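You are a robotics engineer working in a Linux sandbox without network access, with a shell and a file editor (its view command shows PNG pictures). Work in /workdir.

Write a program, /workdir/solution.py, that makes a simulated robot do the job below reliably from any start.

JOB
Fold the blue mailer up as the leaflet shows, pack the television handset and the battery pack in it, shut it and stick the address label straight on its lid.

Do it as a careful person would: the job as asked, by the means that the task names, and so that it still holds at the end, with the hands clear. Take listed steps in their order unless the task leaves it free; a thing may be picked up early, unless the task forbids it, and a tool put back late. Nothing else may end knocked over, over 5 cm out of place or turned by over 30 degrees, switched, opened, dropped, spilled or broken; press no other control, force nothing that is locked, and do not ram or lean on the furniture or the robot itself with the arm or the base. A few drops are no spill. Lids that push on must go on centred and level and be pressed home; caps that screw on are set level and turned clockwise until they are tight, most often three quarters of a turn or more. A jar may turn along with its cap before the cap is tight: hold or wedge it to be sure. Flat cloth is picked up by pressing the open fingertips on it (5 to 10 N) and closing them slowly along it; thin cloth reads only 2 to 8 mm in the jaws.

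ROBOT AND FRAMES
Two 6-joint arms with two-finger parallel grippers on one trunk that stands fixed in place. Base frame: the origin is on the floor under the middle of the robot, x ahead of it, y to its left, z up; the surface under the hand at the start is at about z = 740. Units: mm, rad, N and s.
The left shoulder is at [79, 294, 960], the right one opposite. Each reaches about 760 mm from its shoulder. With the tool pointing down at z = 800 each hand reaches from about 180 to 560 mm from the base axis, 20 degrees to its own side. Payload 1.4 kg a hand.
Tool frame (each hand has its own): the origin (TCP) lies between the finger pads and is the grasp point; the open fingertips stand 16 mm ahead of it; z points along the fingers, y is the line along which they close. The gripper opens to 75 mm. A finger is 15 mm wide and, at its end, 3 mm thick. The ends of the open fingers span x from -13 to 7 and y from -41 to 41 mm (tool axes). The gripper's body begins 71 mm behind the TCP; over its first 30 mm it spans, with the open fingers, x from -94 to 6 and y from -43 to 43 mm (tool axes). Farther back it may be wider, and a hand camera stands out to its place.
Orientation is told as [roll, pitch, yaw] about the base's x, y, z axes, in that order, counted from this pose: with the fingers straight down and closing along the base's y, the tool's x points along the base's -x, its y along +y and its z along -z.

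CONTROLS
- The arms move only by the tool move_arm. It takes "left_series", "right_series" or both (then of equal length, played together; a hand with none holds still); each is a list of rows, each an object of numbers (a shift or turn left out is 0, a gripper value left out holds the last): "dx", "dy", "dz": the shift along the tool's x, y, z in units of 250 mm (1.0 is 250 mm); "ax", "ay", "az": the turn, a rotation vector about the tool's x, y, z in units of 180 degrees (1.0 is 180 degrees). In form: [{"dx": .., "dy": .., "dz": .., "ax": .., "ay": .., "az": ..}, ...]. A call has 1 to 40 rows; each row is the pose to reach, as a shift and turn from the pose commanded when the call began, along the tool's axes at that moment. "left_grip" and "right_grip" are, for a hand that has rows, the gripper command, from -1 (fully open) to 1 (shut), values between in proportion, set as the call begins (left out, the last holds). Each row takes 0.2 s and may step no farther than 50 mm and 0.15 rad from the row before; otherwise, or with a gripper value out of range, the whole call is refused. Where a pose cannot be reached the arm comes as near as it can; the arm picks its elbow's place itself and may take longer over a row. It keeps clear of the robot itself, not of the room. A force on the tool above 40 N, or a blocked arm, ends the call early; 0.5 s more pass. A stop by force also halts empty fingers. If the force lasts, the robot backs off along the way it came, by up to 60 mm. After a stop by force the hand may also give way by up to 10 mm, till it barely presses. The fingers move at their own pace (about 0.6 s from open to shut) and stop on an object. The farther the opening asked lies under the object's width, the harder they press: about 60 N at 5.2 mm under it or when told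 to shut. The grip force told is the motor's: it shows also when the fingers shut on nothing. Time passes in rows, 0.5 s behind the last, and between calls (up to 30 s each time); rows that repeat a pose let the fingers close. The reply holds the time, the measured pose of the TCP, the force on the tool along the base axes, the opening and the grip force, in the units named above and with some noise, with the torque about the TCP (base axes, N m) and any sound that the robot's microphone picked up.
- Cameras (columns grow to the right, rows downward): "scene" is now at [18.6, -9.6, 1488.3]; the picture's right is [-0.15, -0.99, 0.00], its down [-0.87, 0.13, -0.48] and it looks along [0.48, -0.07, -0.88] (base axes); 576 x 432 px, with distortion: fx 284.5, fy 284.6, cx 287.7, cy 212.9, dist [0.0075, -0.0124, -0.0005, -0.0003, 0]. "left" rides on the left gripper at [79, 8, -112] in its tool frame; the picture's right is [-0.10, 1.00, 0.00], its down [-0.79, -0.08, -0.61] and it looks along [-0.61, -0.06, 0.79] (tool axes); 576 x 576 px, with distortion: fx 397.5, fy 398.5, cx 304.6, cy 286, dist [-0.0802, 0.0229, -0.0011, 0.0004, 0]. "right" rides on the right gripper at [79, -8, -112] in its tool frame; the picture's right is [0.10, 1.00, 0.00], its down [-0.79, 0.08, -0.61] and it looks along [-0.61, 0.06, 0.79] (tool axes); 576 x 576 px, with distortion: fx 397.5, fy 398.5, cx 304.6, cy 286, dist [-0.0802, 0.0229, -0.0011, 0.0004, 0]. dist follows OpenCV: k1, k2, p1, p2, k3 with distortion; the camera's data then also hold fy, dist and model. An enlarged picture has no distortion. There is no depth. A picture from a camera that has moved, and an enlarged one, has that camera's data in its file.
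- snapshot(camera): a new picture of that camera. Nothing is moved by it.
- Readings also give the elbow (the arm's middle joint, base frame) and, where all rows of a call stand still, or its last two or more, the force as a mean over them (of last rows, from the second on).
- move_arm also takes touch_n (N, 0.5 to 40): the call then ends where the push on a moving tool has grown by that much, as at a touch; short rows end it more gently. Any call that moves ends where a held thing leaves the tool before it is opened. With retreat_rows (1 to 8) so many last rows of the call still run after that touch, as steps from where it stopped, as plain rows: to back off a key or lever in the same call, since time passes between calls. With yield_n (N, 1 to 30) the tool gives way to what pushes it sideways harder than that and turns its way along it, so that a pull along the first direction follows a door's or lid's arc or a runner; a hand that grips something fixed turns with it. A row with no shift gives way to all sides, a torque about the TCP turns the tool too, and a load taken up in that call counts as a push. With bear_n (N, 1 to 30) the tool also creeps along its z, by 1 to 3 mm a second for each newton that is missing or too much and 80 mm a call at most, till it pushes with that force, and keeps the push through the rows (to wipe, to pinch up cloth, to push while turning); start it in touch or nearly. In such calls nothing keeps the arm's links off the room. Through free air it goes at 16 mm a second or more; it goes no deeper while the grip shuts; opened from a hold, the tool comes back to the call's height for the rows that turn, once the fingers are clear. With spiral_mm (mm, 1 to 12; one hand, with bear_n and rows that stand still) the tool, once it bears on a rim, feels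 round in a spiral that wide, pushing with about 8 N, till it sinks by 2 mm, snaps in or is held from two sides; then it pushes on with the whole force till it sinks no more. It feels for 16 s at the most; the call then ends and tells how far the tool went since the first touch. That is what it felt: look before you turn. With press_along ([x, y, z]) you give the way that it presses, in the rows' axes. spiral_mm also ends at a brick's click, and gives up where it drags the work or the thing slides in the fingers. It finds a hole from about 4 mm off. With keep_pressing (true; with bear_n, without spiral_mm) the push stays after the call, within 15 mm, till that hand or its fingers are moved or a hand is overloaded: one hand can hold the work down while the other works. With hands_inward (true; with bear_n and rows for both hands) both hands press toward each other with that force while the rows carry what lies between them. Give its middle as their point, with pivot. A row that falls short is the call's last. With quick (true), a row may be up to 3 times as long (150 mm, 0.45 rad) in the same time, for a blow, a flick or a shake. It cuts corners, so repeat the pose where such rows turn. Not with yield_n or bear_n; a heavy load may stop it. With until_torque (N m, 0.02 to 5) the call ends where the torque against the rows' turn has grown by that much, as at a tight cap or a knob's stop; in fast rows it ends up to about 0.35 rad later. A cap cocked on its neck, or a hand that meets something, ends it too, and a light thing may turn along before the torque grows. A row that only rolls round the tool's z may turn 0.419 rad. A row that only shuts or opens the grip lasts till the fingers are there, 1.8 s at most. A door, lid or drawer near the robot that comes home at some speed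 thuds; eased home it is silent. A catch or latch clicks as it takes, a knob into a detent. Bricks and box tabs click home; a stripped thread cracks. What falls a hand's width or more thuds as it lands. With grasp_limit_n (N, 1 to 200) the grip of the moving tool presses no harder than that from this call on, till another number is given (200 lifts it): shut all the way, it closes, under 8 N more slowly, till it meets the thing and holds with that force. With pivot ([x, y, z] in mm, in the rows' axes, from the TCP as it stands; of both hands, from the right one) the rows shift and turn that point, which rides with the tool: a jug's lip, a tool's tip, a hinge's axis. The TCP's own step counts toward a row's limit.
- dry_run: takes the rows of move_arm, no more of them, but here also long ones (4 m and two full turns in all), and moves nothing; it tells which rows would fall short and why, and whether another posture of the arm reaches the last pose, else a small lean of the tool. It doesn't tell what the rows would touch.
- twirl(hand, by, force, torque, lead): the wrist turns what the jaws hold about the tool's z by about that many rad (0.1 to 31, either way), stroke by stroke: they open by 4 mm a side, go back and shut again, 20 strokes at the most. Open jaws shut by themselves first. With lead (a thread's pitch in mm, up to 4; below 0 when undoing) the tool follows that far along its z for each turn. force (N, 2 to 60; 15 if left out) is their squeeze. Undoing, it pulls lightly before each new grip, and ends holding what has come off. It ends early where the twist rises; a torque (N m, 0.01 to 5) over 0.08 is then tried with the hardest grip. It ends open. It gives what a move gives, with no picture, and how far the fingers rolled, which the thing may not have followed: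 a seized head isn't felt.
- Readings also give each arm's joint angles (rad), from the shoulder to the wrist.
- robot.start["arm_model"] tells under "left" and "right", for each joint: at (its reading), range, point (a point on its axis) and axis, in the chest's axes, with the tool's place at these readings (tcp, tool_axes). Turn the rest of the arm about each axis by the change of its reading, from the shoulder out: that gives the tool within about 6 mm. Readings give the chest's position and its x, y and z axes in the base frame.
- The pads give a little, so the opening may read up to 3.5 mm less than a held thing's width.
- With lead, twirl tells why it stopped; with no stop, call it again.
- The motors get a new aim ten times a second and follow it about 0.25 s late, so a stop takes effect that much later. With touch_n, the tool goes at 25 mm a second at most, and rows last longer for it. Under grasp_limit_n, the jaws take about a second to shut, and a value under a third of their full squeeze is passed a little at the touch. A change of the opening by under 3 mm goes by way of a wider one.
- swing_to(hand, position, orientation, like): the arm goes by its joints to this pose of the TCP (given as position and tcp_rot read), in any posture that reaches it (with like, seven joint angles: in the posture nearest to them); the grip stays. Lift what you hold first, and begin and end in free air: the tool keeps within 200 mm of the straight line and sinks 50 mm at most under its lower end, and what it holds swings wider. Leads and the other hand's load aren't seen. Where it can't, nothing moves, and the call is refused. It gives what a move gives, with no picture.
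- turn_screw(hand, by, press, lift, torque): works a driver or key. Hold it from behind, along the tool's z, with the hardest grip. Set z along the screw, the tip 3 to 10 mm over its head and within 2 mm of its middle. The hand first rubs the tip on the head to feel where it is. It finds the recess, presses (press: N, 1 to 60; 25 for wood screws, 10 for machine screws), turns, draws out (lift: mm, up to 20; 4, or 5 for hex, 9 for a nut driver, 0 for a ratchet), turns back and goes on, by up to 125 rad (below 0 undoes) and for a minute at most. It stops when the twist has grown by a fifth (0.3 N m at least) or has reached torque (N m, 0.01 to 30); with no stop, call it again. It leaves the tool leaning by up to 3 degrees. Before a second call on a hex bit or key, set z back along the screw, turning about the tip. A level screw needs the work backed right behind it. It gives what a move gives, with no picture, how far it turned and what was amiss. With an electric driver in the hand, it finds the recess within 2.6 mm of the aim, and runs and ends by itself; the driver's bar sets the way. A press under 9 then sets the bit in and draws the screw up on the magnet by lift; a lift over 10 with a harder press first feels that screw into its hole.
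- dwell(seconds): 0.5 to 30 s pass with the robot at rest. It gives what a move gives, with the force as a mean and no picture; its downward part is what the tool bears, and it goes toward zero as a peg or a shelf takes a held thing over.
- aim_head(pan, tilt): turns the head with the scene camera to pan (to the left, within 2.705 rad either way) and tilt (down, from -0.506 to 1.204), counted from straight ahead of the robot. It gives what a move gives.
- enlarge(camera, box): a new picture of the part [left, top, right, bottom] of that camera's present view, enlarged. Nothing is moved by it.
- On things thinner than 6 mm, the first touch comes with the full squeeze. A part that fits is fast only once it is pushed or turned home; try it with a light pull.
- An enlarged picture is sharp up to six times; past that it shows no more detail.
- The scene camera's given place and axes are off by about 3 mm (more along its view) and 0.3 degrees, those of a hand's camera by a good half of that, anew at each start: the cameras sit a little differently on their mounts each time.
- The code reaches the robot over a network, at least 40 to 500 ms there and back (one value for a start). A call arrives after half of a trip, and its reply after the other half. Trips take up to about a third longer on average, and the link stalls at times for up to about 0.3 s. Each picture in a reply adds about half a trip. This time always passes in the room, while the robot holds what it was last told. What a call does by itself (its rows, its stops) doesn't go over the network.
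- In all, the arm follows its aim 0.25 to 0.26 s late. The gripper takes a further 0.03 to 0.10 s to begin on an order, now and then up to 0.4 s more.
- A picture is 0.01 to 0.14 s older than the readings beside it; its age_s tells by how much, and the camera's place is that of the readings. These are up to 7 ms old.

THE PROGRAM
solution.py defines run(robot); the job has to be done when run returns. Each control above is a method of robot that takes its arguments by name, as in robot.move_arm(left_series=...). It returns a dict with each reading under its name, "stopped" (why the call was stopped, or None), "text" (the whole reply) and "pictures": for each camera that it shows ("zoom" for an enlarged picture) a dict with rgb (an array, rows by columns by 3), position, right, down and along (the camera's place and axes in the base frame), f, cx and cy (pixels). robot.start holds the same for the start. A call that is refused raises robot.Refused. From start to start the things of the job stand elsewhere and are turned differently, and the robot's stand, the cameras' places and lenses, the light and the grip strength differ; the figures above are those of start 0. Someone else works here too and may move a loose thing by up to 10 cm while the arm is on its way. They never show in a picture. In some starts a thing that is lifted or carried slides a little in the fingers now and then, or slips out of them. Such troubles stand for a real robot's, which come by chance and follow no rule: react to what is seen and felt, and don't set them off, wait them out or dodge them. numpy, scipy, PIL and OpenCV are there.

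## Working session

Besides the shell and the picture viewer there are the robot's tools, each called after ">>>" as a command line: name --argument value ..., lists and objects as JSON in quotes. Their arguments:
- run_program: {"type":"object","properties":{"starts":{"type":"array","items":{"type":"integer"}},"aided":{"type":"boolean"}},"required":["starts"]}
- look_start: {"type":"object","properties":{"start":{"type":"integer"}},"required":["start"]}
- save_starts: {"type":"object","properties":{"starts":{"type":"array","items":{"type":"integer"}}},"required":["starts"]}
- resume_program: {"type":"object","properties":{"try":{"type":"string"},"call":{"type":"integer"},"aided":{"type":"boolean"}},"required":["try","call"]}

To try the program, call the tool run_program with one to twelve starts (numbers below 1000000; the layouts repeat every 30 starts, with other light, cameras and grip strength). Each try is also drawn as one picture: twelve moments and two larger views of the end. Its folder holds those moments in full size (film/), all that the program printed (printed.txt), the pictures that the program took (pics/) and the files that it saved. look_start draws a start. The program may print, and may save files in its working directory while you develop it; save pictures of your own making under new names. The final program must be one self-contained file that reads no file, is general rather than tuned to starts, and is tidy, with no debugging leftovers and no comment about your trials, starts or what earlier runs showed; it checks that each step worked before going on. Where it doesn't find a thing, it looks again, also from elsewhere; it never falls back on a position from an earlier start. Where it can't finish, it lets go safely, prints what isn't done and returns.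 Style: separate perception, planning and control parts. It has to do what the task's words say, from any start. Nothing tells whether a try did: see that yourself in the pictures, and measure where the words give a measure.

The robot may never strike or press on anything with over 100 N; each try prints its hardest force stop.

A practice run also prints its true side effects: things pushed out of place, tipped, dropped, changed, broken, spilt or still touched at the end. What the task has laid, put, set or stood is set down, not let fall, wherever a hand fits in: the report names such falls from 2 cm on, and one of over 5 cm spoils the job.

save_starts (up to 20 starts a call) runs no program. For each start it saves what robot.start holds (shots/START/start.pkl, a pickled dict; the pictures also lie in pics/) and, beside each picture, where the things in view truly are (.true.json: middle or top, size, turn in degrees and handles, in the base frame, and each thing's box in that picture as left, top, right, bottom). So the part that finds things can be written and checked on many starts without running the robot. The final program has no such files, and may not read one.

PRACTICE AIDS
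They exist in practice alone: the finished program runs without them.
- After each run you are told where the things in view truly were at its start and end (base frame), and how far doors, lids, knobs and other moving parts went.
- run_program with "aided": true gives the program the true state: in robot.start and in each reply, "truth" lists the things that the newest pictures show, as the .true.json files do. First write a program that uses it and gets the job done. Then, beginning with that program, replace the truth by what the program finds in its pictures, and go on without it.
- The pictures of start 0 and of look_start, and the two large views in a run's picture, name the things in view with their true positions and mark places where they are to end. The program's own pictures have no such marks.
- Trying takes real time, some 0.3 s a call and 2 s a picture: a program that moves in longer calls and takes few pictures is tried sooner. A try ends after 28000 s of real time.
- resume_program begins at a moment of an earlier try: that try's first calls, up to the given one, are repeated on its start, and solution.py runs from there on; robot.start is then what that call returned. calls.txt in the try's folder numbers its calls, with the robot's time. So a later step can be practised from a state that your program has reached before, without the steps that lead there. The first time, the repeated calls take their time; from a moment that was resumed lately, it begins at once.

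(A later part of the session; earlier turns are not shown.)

```bash
cd /workdir; ls; ls src dev; wc -l src/*.py; ls runs | tail -20
```

```text
bak
dev
pics
runs
shots
solution.py
src
start0
dev:
a1.py
a2.py
a3.py
a4.py
a5.py
aided.py
blank.py
build.py
cal.pkl
clear.py
ctl.py
dev.py
e1.py
e10.py
e11.py
e12.py
e2.py
e3.py
e4.py
e5.py
e6.py
e7.py
e8.py
e9.py
fit_hull.py
fit_hull2.py
h.py
kin.py
l1.py
ld.py
lg.sh
lib.py
oracle.py
r1.py
r10.py
r11.py
r12.py
r13.py
r14.py
r15.py
r2.py
r3.py
r4.py
r5.py
r6.py
r7.py
r8.py
r9.py
sheet.py
sim.py
sub.py
util.py
zs.py

src:
a_geometry.py
b_perception.py
b_things.py
b_tray.py
c_planning.py
d_control.py
e_job.py
f_walls.py
g_pack.py
h_label.py
i_run.py
   207 src/a_geometry.py
   278 src/b_perception.py
   152 src/b_things.py
   253 src/b_tray.py
   473 src/c_planning.py
   266 src/d_control.py
   175 src/e_job.py
   251 src/f_walls.py
   200 src/g_pack.py
    70 src/h_label.py
   203 src/i_run.py
  2528 total
082_start13
082_start18
082_start4
082_start7
083_start11
083_start17
083_start18
083_start2
083_start4
083_start7
084_start0
084_start1
084_start11
084_start17
084_start2
084_start3
084_start4
084_start5
084_start6
084_start8
```

```bash
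cd /workdir; cat src/i_run.py; cat dev/r15.py; cat dev/aided.py
```

```text
    # ---- choosing the next step from what is seen ----

    def lies_at(self, goal, within, turned):
        place = self.mailer.place
        return place.distance(goal) < within and abs(wrap(place.yaw - goal.yaw)) < turned

    def at(self, goal, slide, step, within=14.0, holder=None):
        """A step, or first the slide that brings the mailer to where the step is done."""
        name = "slide the mailer to " + step.name
        eased = self.attempts[name]
        if self.holder == holder and self.lies_at(goal, within + 3 * eased, within / 3 + eased):
            return step
        return Step(name, partial(slide, goal))

    def falls_short(self, crease, least, step):
        """Whether a crease needs a step; with each attempt a little less will do."""
        return self.mailer.angles[crease] < least - 3 * self.attempts[step.name]

    def next_fold(self):
        """The next step toward the open tray; None once that stands."""
        angles = self.mailer.angles
        if angles["back"] < 35:
            wing = Step("raise a wing", self.open_wing, {("wing", RIGHT): 28})
            lid = Step("raise the lid", self.raise_lid, {"back": 45, "lid": 0, ("wing", RIGHT): 28})
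            return self.at(FLAT_PLACE, self.shift_to, wing if angles["wing", RIGHT] < 17 else lid)
        if self.locked or max(angles["outer", side] for side in SIDES) > 20:
            return self.next_side_wall()
        return self.at(WORK_PLACE, self.shift_to, self.next_wall_or_ear() or self.next_side_wall())

    def next_wall_or_ear(self):
        angles = self.mailer.angles
        back = Step("fold the back wall", self.fold_back_wall, {"back": 82, "lid": -33, ("wing", RIGHT): 22}
                    | {("back ear", side): -12 for side in SIDES})
        front = Step("fold the front wall", self.fold_front_wall, {"front": 82})
        for wall, step in (("back", back), ("front", front)):
            untouched = max(angles[wall + " ear", side] for side in SIDES) < 25
            if untouched and self.falls_short(wall, 77, step):
                return step
        for side in (LEFT, RIGHT):
            name = HAND_NAME[side]
            nudge = Step(f"free the {name} back ear", partial(self.nudge_back_ear, side), {("back ear", side): 38})
            if self.falls_short(("back ear", side), 24, nudge):
                return nudge
            walls = [wall for wall in ("front", "back") if angles[wall + " ear", side] < 72]
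            if walls:
                return Step(f"fold the {name} ears", partial(self.fold_ears, side, walls),
                            {(wall + " ear", side): 89 for wall in walls})
        return None

    def next_side_wall(self):
        for side in (side for side in SIDES if side not in self.locked):
            name, outer, top, inner = HAND_NAME[side], ("outer", side), ("top", side), ("inner", side)
            angles, rolled = self.mailer.angles, {outer: 90, top: 90, inner: 90}
            step = Step(f"press the {name} wall home", partial(self.press_side_wall, side), rolled)
            stands = angles[outer] > 80 and angles[top] + angles[inner] > 160
            if self.body.clicks >= TABS or stands and self.attempts[step.name] > 2:
                self.locked.add(side)
                self.body.clicks = 0
                continue
            if angles[outer] <= 33 or angles[top] + angles[inner] <= 38:
                step = Step(f"raise the {name} wall", partial(self.raise_side_wall, side),
                            {outer: 52, top: 33, inner: 33})
            elif not stands:
                step = Step(f"lock the {name} wall", partial(self.lock_side_wall, side), rolled)
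            return self.at(WORK_PLACE, self.bring_tray, step, 16) if self.locked else step
        return None

    def next_packing(self):
        for thing in (HANDSET, BATTERY):
            if thing not in self.packed:
                return self.at(WORK_PLACE, self.bring_tray,
                               Step(f"pack the {thing.name}", partial(self.fetch, thing)), 21)
        return None

    def fetch(self, thing):
        place = self.locate(thing)
        if self.choose_grasp(place, PACKING[thing][0], (PACKING[thing][1],)) is None:
            self.stow(thing, place)
            place = self.locate(thing)
        self.pack(thing, place)

    def next_shutting(self):
        """The next step toward the shut lid; None once it is shut."""
        angles = self.mailer.angles
        slope = angles["back"] + angles["lid"]
        if slope > 174:
            return None
        if slope < 100:
            jobs = [("flap", 52, RIGHT, LID_PLACES, Step("fold the tuck flap", self.fold_flap, {"flap": 63}))]
            for side in SIDES:
                wing, name = ("wing", side), HAND_NAME[side]
                jobs += [(wing, 45, side, WING_PLACES,
                          Step(f"turn the {name} wing", partial(self.fold_wing, side), {wing: 58})),
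                         (wing, 85, side, LID_PLACES,
                          Step(f"crease the {name} wing", partial(self.flatten_wing, side), {wing: 92}))]
            for crease, least, side, places, step in jobs:
                if self.falls_short(crease, least, step):
                    return self.at(places[side], partial(self.bring_tray, holder=-side), step, 17, -side)
        crease = Step("crease the lid", self.crease_lid, {"lid": 48})
        tuck = Step("tuck the lid in", self.tuck_flap, {"lid": 90, "flap": 88})
        return self.at(SHUT_PLACE, self.bring_tray, crease if slope < 122 else tuck, 18)

    def next_labelling(self):
        if self.label is not None:
            rub = Step("rub the label down", self.rub_label)
            return None if self.rubbed or self.attempts[rub.name] > 2 else rub
        if LABEL not in self.things:
            return Step("find the label", partial(self.locate, LABEL))
        grasp, place = self.choose_label_grasp(self.things[LABEL])
        return self.at(place, self.turn_box, Step("stick the label on", partial(self.stick_label, grasp)), 20)

    def take_stock(self, picture):
        """Note what is in the open tray, or where the label is on the shut lid."""
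        place, angles = self.mailer.place, self.mailer.angles
        slope = angles["back"] + angles["lid"]
        if len(self.locked) == len(SIDES) and slope < 100:
            self.packed = {thing for thing in PACKING if share_inside(picture, place, thing) > 0.2}
            log("   inside", np.round([share_inside(picture, place, t) * 100 for t in PACKING]))  # DEV
        if slope > 165:
            self.label = label_on_lid(picture, place, LABEL_SPOT[2] + 2)
            log("   label", self.label)  # DEV

    def work_through(self, choose):
        """Do the steps that are chosen, looking after each, until none is left."""
        self.attempts.clear()
        while step := choose():
            self.attempts[step.name] += 1
            if self.attempts[step.name] > MOST_ATTEMPTS:
                raise Setback(f"the attempts to {step.name} failed")
            log(f"--- {step.name} (call {DEV['n']})")  # DEV
            try:
                step.act()
            except Setback as setback:
                print(f"Trying to {step.name}: {setback}.")
                log("!!! setback", setback)  # DEV
                self.recover()
            self.take_stock(self.persist(partial(self.look, step.expected)))
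            DEV.get("after", lambda *_: 0)(self, step)  # DEV

    def recover(self):
        """Put down what is carried, let go of the card and draw both hands back."""
        self.holder = None
        if self.carried and self.hands[LEFT].gap > 30:
            with suppress(Setback):
                self.lay_aside(self.hands[LEFT].point() + 10 * UP)
        self.carried = None
        for side, hand in self.hands.items():
            with suppress(Setback):
                unloaded = Way(hand.point(), hand.pose()[1], rows=3)
                self.body.insist({side: [unloaded]}, {side: min(hand.gap + 14, OPEN)}, grasp_limit_n=200)
                if hand.point()[2] < TABLE + 120:
                    back = hand.way.moved(-45 * hand.way.axes @ UP)
                    self.body.insist({side: [back, self.overhead(side, back, 130)]}, step=20, free=True)

    def persist(self, act):
        """Try something until it works."""
        for attempts_left in reversed(range(MOST_ATTEMPTS)):
            try:
                return act()
            except Setback as setback:
                log("!!! setback", setback)  # DEV
                self.recover()
                if not attempts_left:
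                    raise
                print(f"Trying again: {setback}.")

    def survey(self, stations):
        self.find_blank()
        self.calibrate(stations(self.mailer.place))

    def clear_table(self):
        for thing in (HANDSET, BATTERY):
            self.locate(thing)
        for thing in (HANDSET, BATTERY):
            if in_the_way(thing, self.things[thing]):
                self.stow(thing, self.things[thing])

    def prepare(self):
        """Calibrate the hands, clear the table and bring the blank to where it is folded."""
        self.body.call("aim_head", pan=0.0, tilt=1.07)
        self.persist(partial(self.survey, first_stations))
        self.persist(self.clear_table)
        self.persist(partial(self.square_up, FLAT_PLACE))
        self.persist(partial(self.survey, working_stations))


def run(robot):
    job = Job(robot)
    stages = {"fold the tray": job.next_fold, "pack it": job.next_packing,
              "shut it": job.next_shutting, "label it": job.next_labelling}
    undone = list(stages)
    try:
        job.prepare()
        for name, choose in stages.items():
            job.work_through(choose)
            undone.remove(name)
        print(f"Done; the label is {abs(job.label.yaw):.0f} degrees off straight.")
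    except Setback as setback:
        print(f"Giving up, as {setback}. Not done: {', '.join(undone)}.")
        job.recover()
    with suppress(Setback):
        job.park()
QUIET=('scene','hand','park','checkpoint','bear','withdraw','calibrate','reach','lift_off','locate','take','grip_tray','release_tray','let_go','lay_aside','twist_ear','fold_wing','fold_flap','grip_wing','release_wing','wait','crease','hold_for')
def after(j,step):
    if 'pack' in step.name or 'label' in step.name: things(j)
    if 'slide' not in step.name: checkpoint(j,str(DEV['n']+1))
    if time.time()-DEV['t0']>DEV.get('cap',3600): raise TimeoutError('cap')
def held(j,picture,grasp,seen):
    save_look(j,[picture],'held',grasp=tuple(grasp),mailer=dict(vars(j.mailer.place))); log('   held',grasp,seen,DEV['truth'].get('address label'))
_prepare=Job.prepare
def prepare(j):
    DEV['job']=j; _prepare(j); set_bias(j); checkpoint(j,'flat')
Job.prepare=prepare
def begin(): DEV.update(quiet=QUIET,after=after,held=held,t0=time.time()); log(time.ctime())
def rest(j):
    for c in(j.next_fold,j.next_packing,j.next_shutting,j.next_labelling): j.work_through(c)
    j.park()
_run=run
@guarded
def run(robot):
    begin(); _run(robot)
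from copy import deepcopy
def biased(j,name='blue mailer'):
    t=true_place(name); b=getattr(j,'frames',None)
    if not b: return t
    T,E=Place(*b[:3]),Place(*b[3:]); return Place(*E.world(T.local(t.origin))[:2],t.yaw+E.yaw-T.yaw)
def save_look(j,pictures,kind,**more):
    P=[dict(png=cv2.imencode('.png',p.raw['rgb'])[1],data={k:v for k,v in p.raw.items() if k!='rgb'},position=p.position,axes=p.axes) for p in pictures]
    pickle.dump(dict(pictures=P,truth=deepcopy(DEV['truth']),n=DEV['n'],bias=None,frames=getattr(j,'frames',None),hands={s:(h.pose(),h.gap) for s,h in j.hands.items()},**more),open(f"{kind}_{DEV['n']:04d}.pkl",'wb'))
_init=Picture.__init__
def _pinit(self,data): _init(self,data); self.raw=data
Picture.__init__=_pinit
_look=Job.look
def aided_look(self, expected={}):
    if type(self.body.robot).__name__ == 'Sim':
        self.body.call('snapshot', camera='scene'); self.mailer = Mailer(true_place(), true_angles()); DEV['place'] = self.mailer.place; return
    DEV['n0']=DEV['n']; return _look(self,expected)
Job.look = aided_look
def fresh_truth(): return {k:a for k,a in true_angles().items() if DEV['truth'].get('blue mailer '+TRUTHNAME[k],{}).get('n',-1)>DEV['n0']}
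def seen(j,pictures,expected,place,angles,agreement):
    m=j.mailer; save_look(j,pictures,'look',prior=(dict(vars(m.place)),dict(m.angles)),expected=expected,holder=j.holder,n0=DEV['n0'],got=(dict(vars(place)),angles))
    o=f"## ({place.x:.0f},{place.y:.0f},{place.yaw:.0f}) {agreement:.2f}"; T={}
    if 'blue mailer' in DEV['truth']:
        t=biased(j); e=vec(place.x-t.x,place.y-t.y,wrap(place.yaw-t.yaw)); T=fresh_truth(); tilt=DEV['truth']['blue mailer'].get('tilt')
        if np.abs(e*(1,1,1.5)).max()>2.5: o+=f' err{e}'
        if tilt: o+=f' tilt{tilt}'
    A=true_angles(); P=dict(zip(CREASES,pack_angles(A)))
    for k,a in zip(CREASES,pack_angles(angles)):
        off=k in T and abs(a-P[k])>6
        if off or abs(a-dict(zip(CREASES,pack_angles(m.angles)))[k])>3 or k in expected: o+=f' {SHORT[k]}={a:.0f}'+(f'!{P[k]:.0f}' if off else '')+(f"(t{A['top',k[1]]:.0f})" if k[0]=='inner' and k in T and a>20 else '')
    log(o)
def mend(j):
    m=j.mailer; DEV['place']=m.place
    if 'blue mailer' not in DEV['truth']: return
    t=biased(j); T=fresh_truth(); A=true_angles()
    if t.distance(m.place)>12 or abs(wrap(t.yaw-m.place.yaw))>6: log('!!! mended place'); m.place=DEV['place']=t
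    for k,a,b in zip(CREASES,pack_angles(m.angles),pack_angles(A)):
        if k in T and abs(a-b)>20:
            log('!!! mended',SHORT[k]); m.angles[k]=A[k]
            if k[0]=='inner': m.angles['top',k[1]]=A['top',k[1]]
DEV['seen']=seen; DEV['mend']=mend
_find=find_thing
def find_thing(picture,thing,near=None):
    got=_find(picture,thing,near); j=DEV['job']; t=biased(j,thing.name) if thing.name in DEV['truth'] else None
    if t and thing is LABEL: t.yaw-=90
    save_look(j,[picture],'thing',thing=thing.name,near=near and vars(near))
    log('   found',thing.name,'near' if near else '',got and (vec(got.x,got.y,got.yaw),t and vec(got.x-t.x,got.y-t.y,wrap(got.yaw-t.yaw,180))))
    return got
def set_bias(j):
    if 'blue mailer' not in DEV['truth']: return
    t=true_place(); p=j.mailer.place; j.frames=(t.x,t.y,t.yaw,p.x,p.y,t.yaw+wrap(p.yaw-t.yaw)); log('bias',vec(*j.frames[3:])-j.frames[:3])
def things(j):
    for n in('television handset','battery pack','address label'):
        t=DEV['truth'].get(n)
        if t and DEV['n']-t['n']<8 and true_place().distance(true_place(n))<130: log('   ',n,true_place().local(vec(*t['centre'])).round(),round(wrap(t['yaw']-true_place().yaw)),t.get('tilt'))
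```

```bash
cd /workdir; cat src/b_tray.py; cat dev/ld.py; sed -n 1,175p src/e_job.py
```

```text
# ======================================================================================
# Perception: the place of the mailer and the angles of its creases
# ======================================================================================

NAMES = list(PANELS)
DIRECTIONS = 12             # in which edges are looked for
EDGE_FLOOR = 0.3            # the strength below which a missing edge counts against a fit


def _panel_map():
    """The number of the panel at each mm of the flat blank."""
    numbers = np.full((600, 600), -1, np.int32)
    for index, panel in enumerate(PANELS.values()):
        cv2.fillPoly(numbers, [np.round((panel.outline[:, 1::-1] + 300) * 16).astype(np.int32)], index, shift=4)
    return numbers


def _edge_pieces():
    """Short pieces of the panels' edges: their panels, their two ends and how well they show."""
    owners, ends, weights = [], [], []
    for index, (name, panel) in enumerate(PANELS.items()):
        for a, b in zip(panel.outline, np.roll(panel.outline, -1, 0)):
            cuts = np.linspace(a, b, int(np.ceil(np.linalg.norm(b - a) / 11)) + 1)
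            for pair in zip(cuts, cuts[1:]):
                u, v, _ = (np.mean(pair, 0) + 1.2 * np.cross(unit(b - a), UP) + 300).round().astype(int)
                neighbour = NAMES[PANEL_MAP[u, v]] if PANEL_MAP[u, v] >= 0 else name
                if PANELS[neighbour].parent != name:
                    owners.append(index)
                    ends.append(pair)
                    weights.append(0.5 if neighbour == panel.parent else 1.0)
    return np.array(owners), np.array(ends), np.array(weights)


PANEL_MAP = _panel_map()
PIECE_OWNERS, PIECE_ENDS, PIECE_WEIGHTS = _edge_pieces()
CORNER_OWNERS = np.concatenate([[index] * len(panel.outline) for index, panel in enumerate(PANELS.values())])
CORNERS = np.vstack([panel.outline for panel in PANELS.values()])
CORNER_SPLITS = np.flatnonzero(np.diff(CORNER_OWNERS)) + 1


class Shape:
    """The mailer at a place and with its creases at some angles, in the base frame."""

    def __init__(self, place, angles):
        frames = panel_frames(angles)
        self.axes = place.axes @ np.array([frames[name][0] for name in NAMES])
        self.shifts = place.world([frames[name][1] for name in NAMES])
        self.corners = (self.axes[CORNER_OWNERS] @ CORNERS[..., None])[..., 0] + self.shifts[CORNER_OWNERS]
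        self.ends = PIECE_ENDS @ self.axes[PIECE_OWNERS].transpose(0, 2, 1) + self.shifts[PIECE_OWNERS, None]

    def hidden(self, eye):
        """Which pieces of the edges are behind panels, as seen from a point."""
        eyes = (eye - self.shifts)[:, None] @ self.axes
        rays = (self.ends.mean(1) - eye) @ self.axes
        share = (CARD / 2 - eyes[..., 2]) / (rays[..., 2] + 1e-9)
        u, v = (np.clip(eyes[..., i] + share * rays[..., i] + 300.5, 0, 599).astype(int) for i in range(2))
        before = (share > 0) & ((1 - share) * np.abs(rays[..., 2]) > 1.0)
        return (before & (PANEL_MAP[u, v] == np.arange(len(NAMES))[:, None])).any(0)


class Evidence:
    """What one picture says of where card is, and of where edges are."""

    def __init__(self, picture):
        self.picture = picture
        self.scale = picture.focal[0] / np.linalg.norm(picture.position - vec(400, 0, TABLE + 40))
        card = ramp(picture.blue, 0.25, 0.55)
        dark = ramp(picture.light, 0.75, 0.5) * ramp(picture.green, -0.03, -0.08)
        unknown = cv2.morphologyEx(np.maximum(dark, picture.hand_mask()) * (1 - card),
                                   cv2.MORPH_OPEN, np.ones((5, 5)))
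        unknown = cv2.dilate(unknown, np.ones((5, 5)))
        self.card = cv2.resize((2 * card - 1) * (1 - unknown), None, fx=0.5, fy=0.5, interpolation=cv2.INTER_AREA)
        self.table = (self.card < -0.5) & (cv2.resize(np.abs(picture.green), self.card.shape[::-1]) < 0.06)
        self.edges = np.vstack([(layer - EDGE_FLOOR) * (1 - unknown) for layer in self._edge_layers()])

    def _edge_layers(self):
        """For each direction, from 0 to 1, how strong an edge runs along it."""
        colours = np.log(self.picture.rgb + 10)
        dx, dy = (cv2.Sobel(colours, -1, *order, scale=1 / 8) for order in ((1, 0), (0, 1)))
        xx, xy, yy = (cv2.GaussianBlur((a * b).mean(2), (0, 0), 1.2) for a, b in ((dx, dx), (dx, dy), (dy, dy)))
        for angle in np.arange(DIRECTIONS) * 360 / DIRECTIONS:
            across = np.sqrt(np.maximum(np.float32(cos(angle)) * (yy - xx) - np.float32(2 * sin(angle)) * xy, 0))
            keen = (across ** 2 / (np.hypot(yy - xx, 2 * xy) + 1e-9)) ** 2
            strength = keen * across / (across + 0.025)
            yield cv2.GaussianBlur(strength, (0, 0), 1.0)

    def outline(self, shape, picture):
        """The pixels of the card's layer that a shape covers."""
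        mask = np.zeros(self.card.shape, np.uint8)
        for corners in np.split(np.round(picture.project(shape.corners) * 8 - 4).astype(np.int32), CORNER_SPLITS):
            cv2.fillConvexPoly(mask, corners, 1, shift=4)
        return mask

    def area(self, mask):
        """By how many square mm card outweighs what is not card, under a mask."""
        return cv2.mean(self.card, mask)[0] * cv2.countNonZero(mask) * 4 / self.scale ** 2

    def agreement(self, shape):
        """From 0 to 1, how much of the card at and round a shape the shape accounts for."""
        mask = self.outline(shape, self.picture)
        card = (self.card > 0.5) & (cv2.dilate(mask, np.ones((25, 25))) > 0)
        return (card & (mask > 0)).sum() / max((card | (mask > 0) & self.table).sum(), 1)

    def score(self, shape, tilt):
        """How well a shape agrees with the picture, if the camera is turned a little."""
        picture = self.picture.moved(np.r_[0, 0, 0, self.picture.axes @ np.radians(tilt)])
        area = self.area(self.outline(shape, picture))
        ends = picture.project(shape.ends)
        middles, runs = ends.mean(1), ends[:, 1] - ends[:, 0]
        shown = ((middles > 1) & (middles < picture.size - 2)).all(1) & ~shape.hidden(picture.position)
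        layer = np.round(np.arctan2(runs[:, 1], runs[:, 0]) * DIRECTIONS / np.pi) % DIRECTIONS
        middles[:, 1] += layer * picture.size[1]
        strengths = np.where(shown, picture.sample(self.edges, middles[None])[0], 0)
        return area / 6 + strengths @ (PIECE_WEIGHTS * np.hypot(*runs.T)) / self.scale


CREASES = ["back", "lid", "front", "flap"] + [(part, side) for part in (
    "outer", "inner", "wing", "front ear", "back ear") for side in SIDES]
RANGES = {"back": (0, 104), "lid": (-52, 100), "front": (0, 104), "flap": (-8, 112), "outer": (0, 104),
          "inner": (0, 184), "wing": (-8, 120), "front ear": (-24, 112), "back ear": (-24, 112)}
LINKED = [("back", "lid"), ("lid", "flap")] + [(("outer", side), ("inner", side)) for side in SIDES]


def held_by(locked):
    """The angles of the creases that the locked side walls hold square."""
    names = [(part, side) for part in ("outer", "top", "inner", "front ear", "back ear") for side in locked]
    return dict.fromkeys(names + ["front", "back"] * (len(locked) == len(SIDES)), 90.0)


def pack_angles(angles):
    """The angles as unknowns of a fit; the two creases at a side wall's top count as one."""
    return vec(*(angles[name] + (angles["top", name[1]] if name[0] == "inner" else 0) for name in CREASES))


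def unpack_angles(values):
    angles = dict(zip(CREASES, values.tolist()))
    for side in SIDES:
        angles["top", side] = angles["inner", side] = angles["inner", side] / 2
    return angles


class MailerFit:
    """Finds the mailer in pictures (the head's first) from a place and guesses of its angles.

    The unknowns are the place, the angles that are not known, and a small turn of each hand's camera.
    """
    ANGLES = slice(3, 3 + len(CREASES))

    def __init__(self, pictures, place, guesses, known):
        self.views = [Evidence(picture) for picture in pictures]
        self.guesses = np.array([pack_angles(angles | known) for angles in guesses])
        self.creases = [names for names in [(name,) for name in CREASES] + LINKED if not known.keys() & names]
        tilts = np.zeros(3 * len(pictures) - 3)
        self.count = self.ANGLES.stop + len(tilts)
        starts = [np.r_[place.x, place.y, place.yaw, guess, tilts] for guess in self.guesses]
        self.values = max(starts, key=self.score)

    def score(self, values):
        shape = Shape(Place(*values[:3]), unpack_angles(values[self.ANGLES]))
        tilts = np.r_[0, 0, 0, values[self.ANGLES.stop:]].reshape(-1, 3)
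        surprise = np.abs(values[self.ANGLES] - self.guesses).min(0)
        return (sum(view.score(shape, tilt) for view, tilt in zip(self.views, tilts))
                - (22 * surprise / (surprise + 25)).sum() - 6 * (tilts ** 2).sum())

    def move(self, *names):
        """A unit change of one crease, which a second one may undo."""
        change = np.zeros(self.count)
        change[[3 + CREASES.index(name) for name in names]] = (1, -1)[:len(names)]
        return change

    def shift(self, reach):
        """Search within some mm of the place, by the head's picture alone."""
        view, angles = self.views[0], unpack_angles(self.values[self.ANGLES])

        def overlap(place):
            return view.area(view.outline(Shape(Place(*place), angles), view.picture))

        start = max((self.values[:3] + (x, y, 0) for x in (0, -reach, reach) for y in (0, -reach, reach)), key=overlap)
        found = np.r_[climb(overlap, start, np.diag([16, 16, 8.0]), 4)[0], self.values[3:]]
        self.values = max((self.values, found), key=self.score)

    def aim(self):
        steps = np.eye(self.count)[self.ANGLES.stop:] * 0.6
        self.values = climb(self.score, self.values, steps, 1)[0]

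    def scan(self):
        """Try each crease through its whole range, and each of the guesses for it."""
        for names in self.creases:
            move, index = self.move(*names), CREASES.index(names[0])
            low, high = RANGES[names[0] if names[0] in RANGES else names[0][0]]
            angles = np.r_[np.arange(low, high + 1, 6), self.guesses[:, index], self.values[3 + index]]
            self.values = max((self.values + move * (a - self.values[3 + index]) for a in angles), key=self.score)

    def refine(self, rounds):
        eye = np.eye(self.count)
        steps = np.vstack([eye[:3] * vec(2, 2, 0.8)[:, None], eye[self.ANGLES.stop:] * 0.3]
                          + [3 * self.move(*names) for names in self.creases])
        self.values = climb(self.score, self.values, steps, rounds)[0]

    def solve(self, reach):
        """The place, the angles, and how well they agree with the head's picture."""
        self.shift(reach)
        self.aim()
        for rounds in (1, 3):
            self.scan()
            self.refine(rounds)
        place, angles = Place(*self.values[:3]), unpack_angles(self.values[self.ANGLES])
        return place, angles, self.views[0].agreement(Shape(place, angles))


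def share_inside(picture, place, thing):
    """How much of a thing's top shows in the open tray."""
    view = TopView(picture, CARD + thing.top, 2.0, place.origin[:2] - 130, place.origin[:2] + 130)
    u, v, _ = np.abs(place.local(view.points)).transpose(2, 0, 1)
    yellow = (view.green > 0.3) & (view.blue < -0.6)
    grey = (view.blue < 0.45) & ~yellow
    shown = cv2.morphologyEx(np.uint8(yellow if thing is BATTERY else grey), cv2.MORPH_OPEN, np.ones((5, 5)))
    return shown[(u < 90) & (v < 53)].sum() * 4 / (thing.length * thing.width)


def label_in_hand(picture, tip, axes):
    """By how much the held label is shifted sideways and turned from where it should stand out of
    the fingertips, along the z of some axes; None if it does not show."""
    paper = ramp(picture.blue, 0.6, 0.35) * ramp(picture.light, 0.7, 0.95) * ramp(picture.green, -0.03, -0.08)
    paper = np.maximum(paper, _small_holes(paper, 400))
    paper = np.where(picture.hand_mask(), np.maximum(paper, 0.5), paper)
    signs, half = np.array([(x, 0, z) for x in (-1, 1) for z in (-1, 1)]), vec(LABEL.width, 0, LABEL_FREE) / 2

    def shown(offsets, margin=0.0):
        points = (signs * (half + margin)) @ turn(V, offsets[2]).T + vec(offsets[0], 0, offsets[1] + half[2])
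        return cover(paper, picture.project(tip + points @ axes.T))

    found = climb(lambda p: (1.5 * shown(p) - 0.5 * shown(p, 5)) @ (1, -0.5), np.zeros(3), np.diag([4.0, 4.0, 3.0]))[0]
    total, area = shown(found)
    return (found[0] - half[2] * sin(found[2]), found[2]) if total > 0.62 * area else None


def label_on_lid(picture, place, height):
    """The label's place in the frame of the shut mailer, its yaw being its skew; None if it is not there."""
    u, v = np.mgrid[-95:96.0, -58:59.0]
    pixels = picture.project(place.world(np.dstack([u, v, np.full(u.shape, height)])))
    paper = (picture.sample(picture.blue, pixels) < 0.5) & (picture.sample(picture.light, pixels) > 0.75)
    paper &= (np.abs(u) < 88) & (np.abs(v) < 52)
    paper = cv2.morphologyEx(np.uint8(paper), cv2.MORPH_OPEN, np.ones((3, 3)))
    patches = cv2.findContours(cv2.morphologyEx(paper, cv2.MORPH_CLOSE, np.ones((7, 7))),
                               cv2.RETR_EXTERNAL, cv2.CHAIN_APPROX_NONE)[0]
    patch = max(patches, key=cv2.contourArea, default=None)
    if patch is None or cv2.contourArea(patch) < 0.5 * LABEL.length * LABEL.width:
        return None
    (column, row), _, skew = cv2.minAreaRect(patch)
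    return Place(row - 95, column - 58, -wrap(skew, 90))
exec(open('/workdir/dev/h.py').read())
import pickle,glob
def load(f):
    d=pickle.load(open(f,'rb')); P=[]
    for p in d['pictures']:
        q=Picture(dict(p['data'],rgb=cv2.imdecode(p['png'],1))); q.position,q.axes=p['position'],p['axes']; q.hands=[(*a,g) for a,g in d['hands'].values()]; P.append(q)
    return d,P
def truth_of(d):
    T=d['truth']; t=T['blue mailer']; b=d['bias'] or (0,0,0)
    A={k:T.get('blue mailer '+n,{'now':0.0})['now'] for k,n in TRUTHNAME.items()}
    fresh={k for k,n in TRUTHNAME.items() if T.get('blue mailer '+n,{}).get('n',-1)>d['n0']}
    if d.get('frames'):
        T_,E_=Place(*d['frames'][:3]),Place(*d['frames'][3:]); return Place(*E_.world(T_.local(vec(*t['centre'])))[:2],t['yaw']+E_.yaw-T_.yaw),A,fresh
    return Place(t['centre'][0]+b[0],t['centre'][1]+b[1],t['yaw']+b[2]),A,fresh
def overlay(p,place,A,col=(255,255,0),im=None):
    im=np.clip(p.rgb,0,255).astype(np.uint8).copy() if im is None else im; F=panel_frames(A)
    for k,q in PANELS.items():
        px=p.project(place.world(q.outline@F[k][0].T+F[k][1])); cv2.polylines(im,[np.round(px*16).astype(np.int32)],True,col,1,cv2.LINE_AA,4)
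    return im
def sheet(rows,h=400,out='/workdir/pics/s.png'):
    R=[np.hstack([cv2.resize(i,(int(i.shape[1]*h/i.shape[0]),h),interpolation=cv2.INTER_AREA) for i in r]) for r in rows]; w=max(r.shape[1] for r in R)
    Image.fromarray(np.vstack([np.pad(r,((0,0),(0,w-r.shape[1]),(0,0))) for r in R])).save(out)


# ======================================================================================
# The job
# ======================================================================================

MOST_ATTEMPTS = 5
Step = namedtuple("Step", "name act expected", defaults=[{}])


class Job:
    def __init__(self, robot):
        self.body = Body(robot)
        self.hands = self.body.hands
        self.go = self.body.go
        self.eyes = Eyes(self.body)
        self.mailer = None
        self.holder = None          # the hand that grips the tray's wall
        self.carried = None         # the thing in the left hand, and its grasp
        self.things = {}            # where the loose things were last seen
        self.packed = set()
        self.label = None           # where the label is on the lid
        self.rubbed = False
        self.attempts = Counter()
        self.locked = set()         # the side walls whose tabs have clicked

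    # ---- moves that all steps share ----

    @staticmethod
    def parking(side):
        return Way(vec(250, -330 * side, 985), TOOL_DOWN)

    def park(self, sides=SIDES, gaps=None):
        self.go({side: [self.parking(side)] for side in sides}, gaps, step=45, free=True)

    def withdraw(self):
        """Take the free hands to where their cameras see the whole mailer; tell which they are."""
        sides = [side for side in SIDES if side != self.holder]
        self.go({side: [watching(self.mailer.place, side)] for side in sides}, dict.fromkeys(sides, 0),
                step=45, free=True)
        return sides

    def overhead(self, side, way, height=110.0):
        """A way above another one, drawn in toward the shoulder to stay within reach."""
        rise = max(TABLE + height - way.point[2], 0)
        inward = unit((self.parking(side).point - way.point) * (1, 1, 0))
        return way.moved(UP * rise + inward * max(rise - 60, 0) * 0.6)

    def reach(self, ways, gaps=None):
        """Bring hands from above to ways that lie in free air."""
        tracks = {side: [self.overhead(side, way), self.overhead(side, way, 75), way]
                  for side, way in ways.items()}
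        self.go(tracks, gaps, step=45, free=True)

    def bear(self, ways, force=None):
        """Set the fingers down softly from just above their ways and press."""
        self.go({side: [way.moved(UP * 3, rows=2), way.moved(force=-UP * 2, rows=4),
                        way.moved(force=-UP * 4, rows=2), way.moved(force=-UP * force) if force else way]
                 for side, way in ways.items()})

    def lift_off(self, sides, height=50.0):
        """Take the load off the fingers where they stand, and raise them."""
        tracks = {}
        for side in sides:
            way = self.hands[side].way
            way = replace(way, point=self.hands[side].point(way.at))
            tracks[side] = [way.moved(force=UP * way.force[2] / 2), way.moved(UP * 4, rows=2),
                            way.moved(UP * height)]
        self.go(tracks)

    def crease(self, side):
        """Push harder if a fold has not gone all the way; hold it, easing off as the crease gives."""
        hand = self.hands[side]
        way = hand.way
        for _ in range(2):
            if (way.point - hand.point(way.at)) @ unit(way.force) > 4:
                hand.learn_lead()
                self.go({side: [way.moved(force=way.force, rows=4)]})
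        self.go({side: [way.moved(force=0.9 * way.force, rows=30)]})
        self.body.wait(6)

    def pry(self, side, name, edge, axes, holder, top):
        """Raise a flat panel by friction on its edge, and keep the finger behind it."""
        inward = self.mailer.place.axes @ np.cross(PANELS[name].axis, UP)
        ways = [replace(prying(self.mailer, name, edge, slope, axes), rows=2)
                for slope in (0, 0, *between(0, top, 6))]
        outside = ways[0].moved(-9 * inward - UP)
        holder = holder.moved(force=-16 * UP)
        self.reach({side: outside.moved(UP * 14), -side: holder.moved(UP * 14)},
                   dict.fromkeys(SIDES, 0))
        self.bear({-side: holder})
        for _ in range(4):
            self.bear({side: outside}, 4)
            self.go({side: [ways[0].moved(force=ways[0].force - 4 * UP, rows=9)],
                     -side: [resisting(holder, ways[0])]})
            DEV["chunk"] = DEV.get("pry chunk", 40)  # DEV
            self.go({side: ways, -side: [resisting(holder, way) for way in ways]})
            if self.hands[side].push() @ inward > 1.0:
                return
            self.go({side: [ways[-1].moved(-20 * inward), outside.moved(20 * UP)], -side: [holder]})
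        raise Setback("an edge of the card keeps slipping off the finger")

    # ---- finding the blank and calibrating the hands ----

    def find_blank(self):
        """Find the flat blank with the hands out of the way."""
        self.park(gaps=dict.fromkeys(SIDES, 0))
        coarse = match_blank(self.eyes.scene())
        if coarse is None:
            raise Setback("the flat blank is not in view")
        picture = self.eyes.scene(coarse.world(RIM_POINTS))
        place = fit_blank(picture, coarse)
        if place is None:
            raise Setback("the blank's outline does not fit")
        self.mailer = Mailer(place, dict.fromkeys(PANELS, 0.0))
        DEV["place"] = place  # DEV

    def calibrate(self, stations):
        pictures, place = [], self.mailer.place
        for ways in stations:
            self.go({side: [way] for side, way in ways.items()}, step=45, free=True)
            pictures += [(side, self.eyes.hand(side)) for side in ways]
        self.park()
        pictures.append((Calibration.SCENE, self.eyes.scene(place.world(RIM_POINTS))))
        after = fit_blank(pictures[-1][1], place)
        if after is None or after.distance(place) > 3 or abs(after.yaw - place.yaw) > 1:
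            raise Setback("the blank was moved during the calibration")
        calibration = self.eyes.calibration
        counts = calibration.learn(after, pictures)
        self.mailer.place = Place(*calibration.places[-1])
        if min(counts[side] for side in SIDES) < 2:
            raise Setback("a hand's camera did not see enough of the blank")

    # ---- finding the mailer as it is folded ----

    def look(self, expected):
        """Find the mailer's place and angles with the head and the free hands; give the head's picture."""
        guesses = [self.mailer.angles, {**self.mailer.angles, **expected}]
        for reach in (0, 60, 90):
            sides, before = self.withdraw(), self.mailer.place
            corners = np.vstack([Shape(before, angles).corners for angles in guesses])
            margins = (40 + 1.5 * reach) * np.array([(1, 1, 1), (1, -1, 1), (-1, 1, 0), (-1, -1, 0)])
            pictures = [self.eyes.scene(np.vstack(corners + margins[:, None]))] + list(map(self.eyes.hand, sides))
            place, angles, agreement = MailerFit(pictures, before, guesses, held_by(self.locked)).solve(reach)
            DEV.get("seen", lambda *_: 0)(self, pictures, expected, place, angles, agreement)  # DEV
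            if agreement > 0.6:
                self.mailer = Mailer(place, angles)
            if agreement > 0.88 and place.distance(before) < 30:
                break
        if agreement <= 0.6:
            raise Setback("the mailer is not in view")
        DEV.get("mend", lambda *_: 0)(self)  # DEV
        return pictures[0]

    # ---- finding the loose things ----

    def locate(self, thing):
        """Look for a thing with the head, then with the hand on its side out of the way and as the eye."""
        side = RIGHT if thing is LABEL else LEFT
        region = np.array([(x, -y * side, TABLE) for x in (200, 680) for y in (60, 600)])
        self.park([side])
        place = find_thing(self.eyes.scene(region), thing)
        for x, y in ((330, 150), (300, 400), (430, 260), (230, 280)):
            if place is None:
                station = viewing(vec(x, -y * side, TABLE + 190), vec(x + 130, -(y + 40) * side, TABLE))
                self.go({side: [station]}, {side: OPEN}, step=45, free=True)
                place = find_thing(self.eyes.scene(region), thing) or find_thing(self.eyes.hand(side), thing)
        if place is None:
            raise Setback(f"the {thing.name} is not in view")
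        self.things[thing] = place
        return place

    def locate_closely(self, thing, near):
        """Look at a thing with the hand that hovers over it; None if that does not show it."""
        return find_thing(self.eyes.hand(RIGHT if thing is LABEL else LEFT), thing, near)
```

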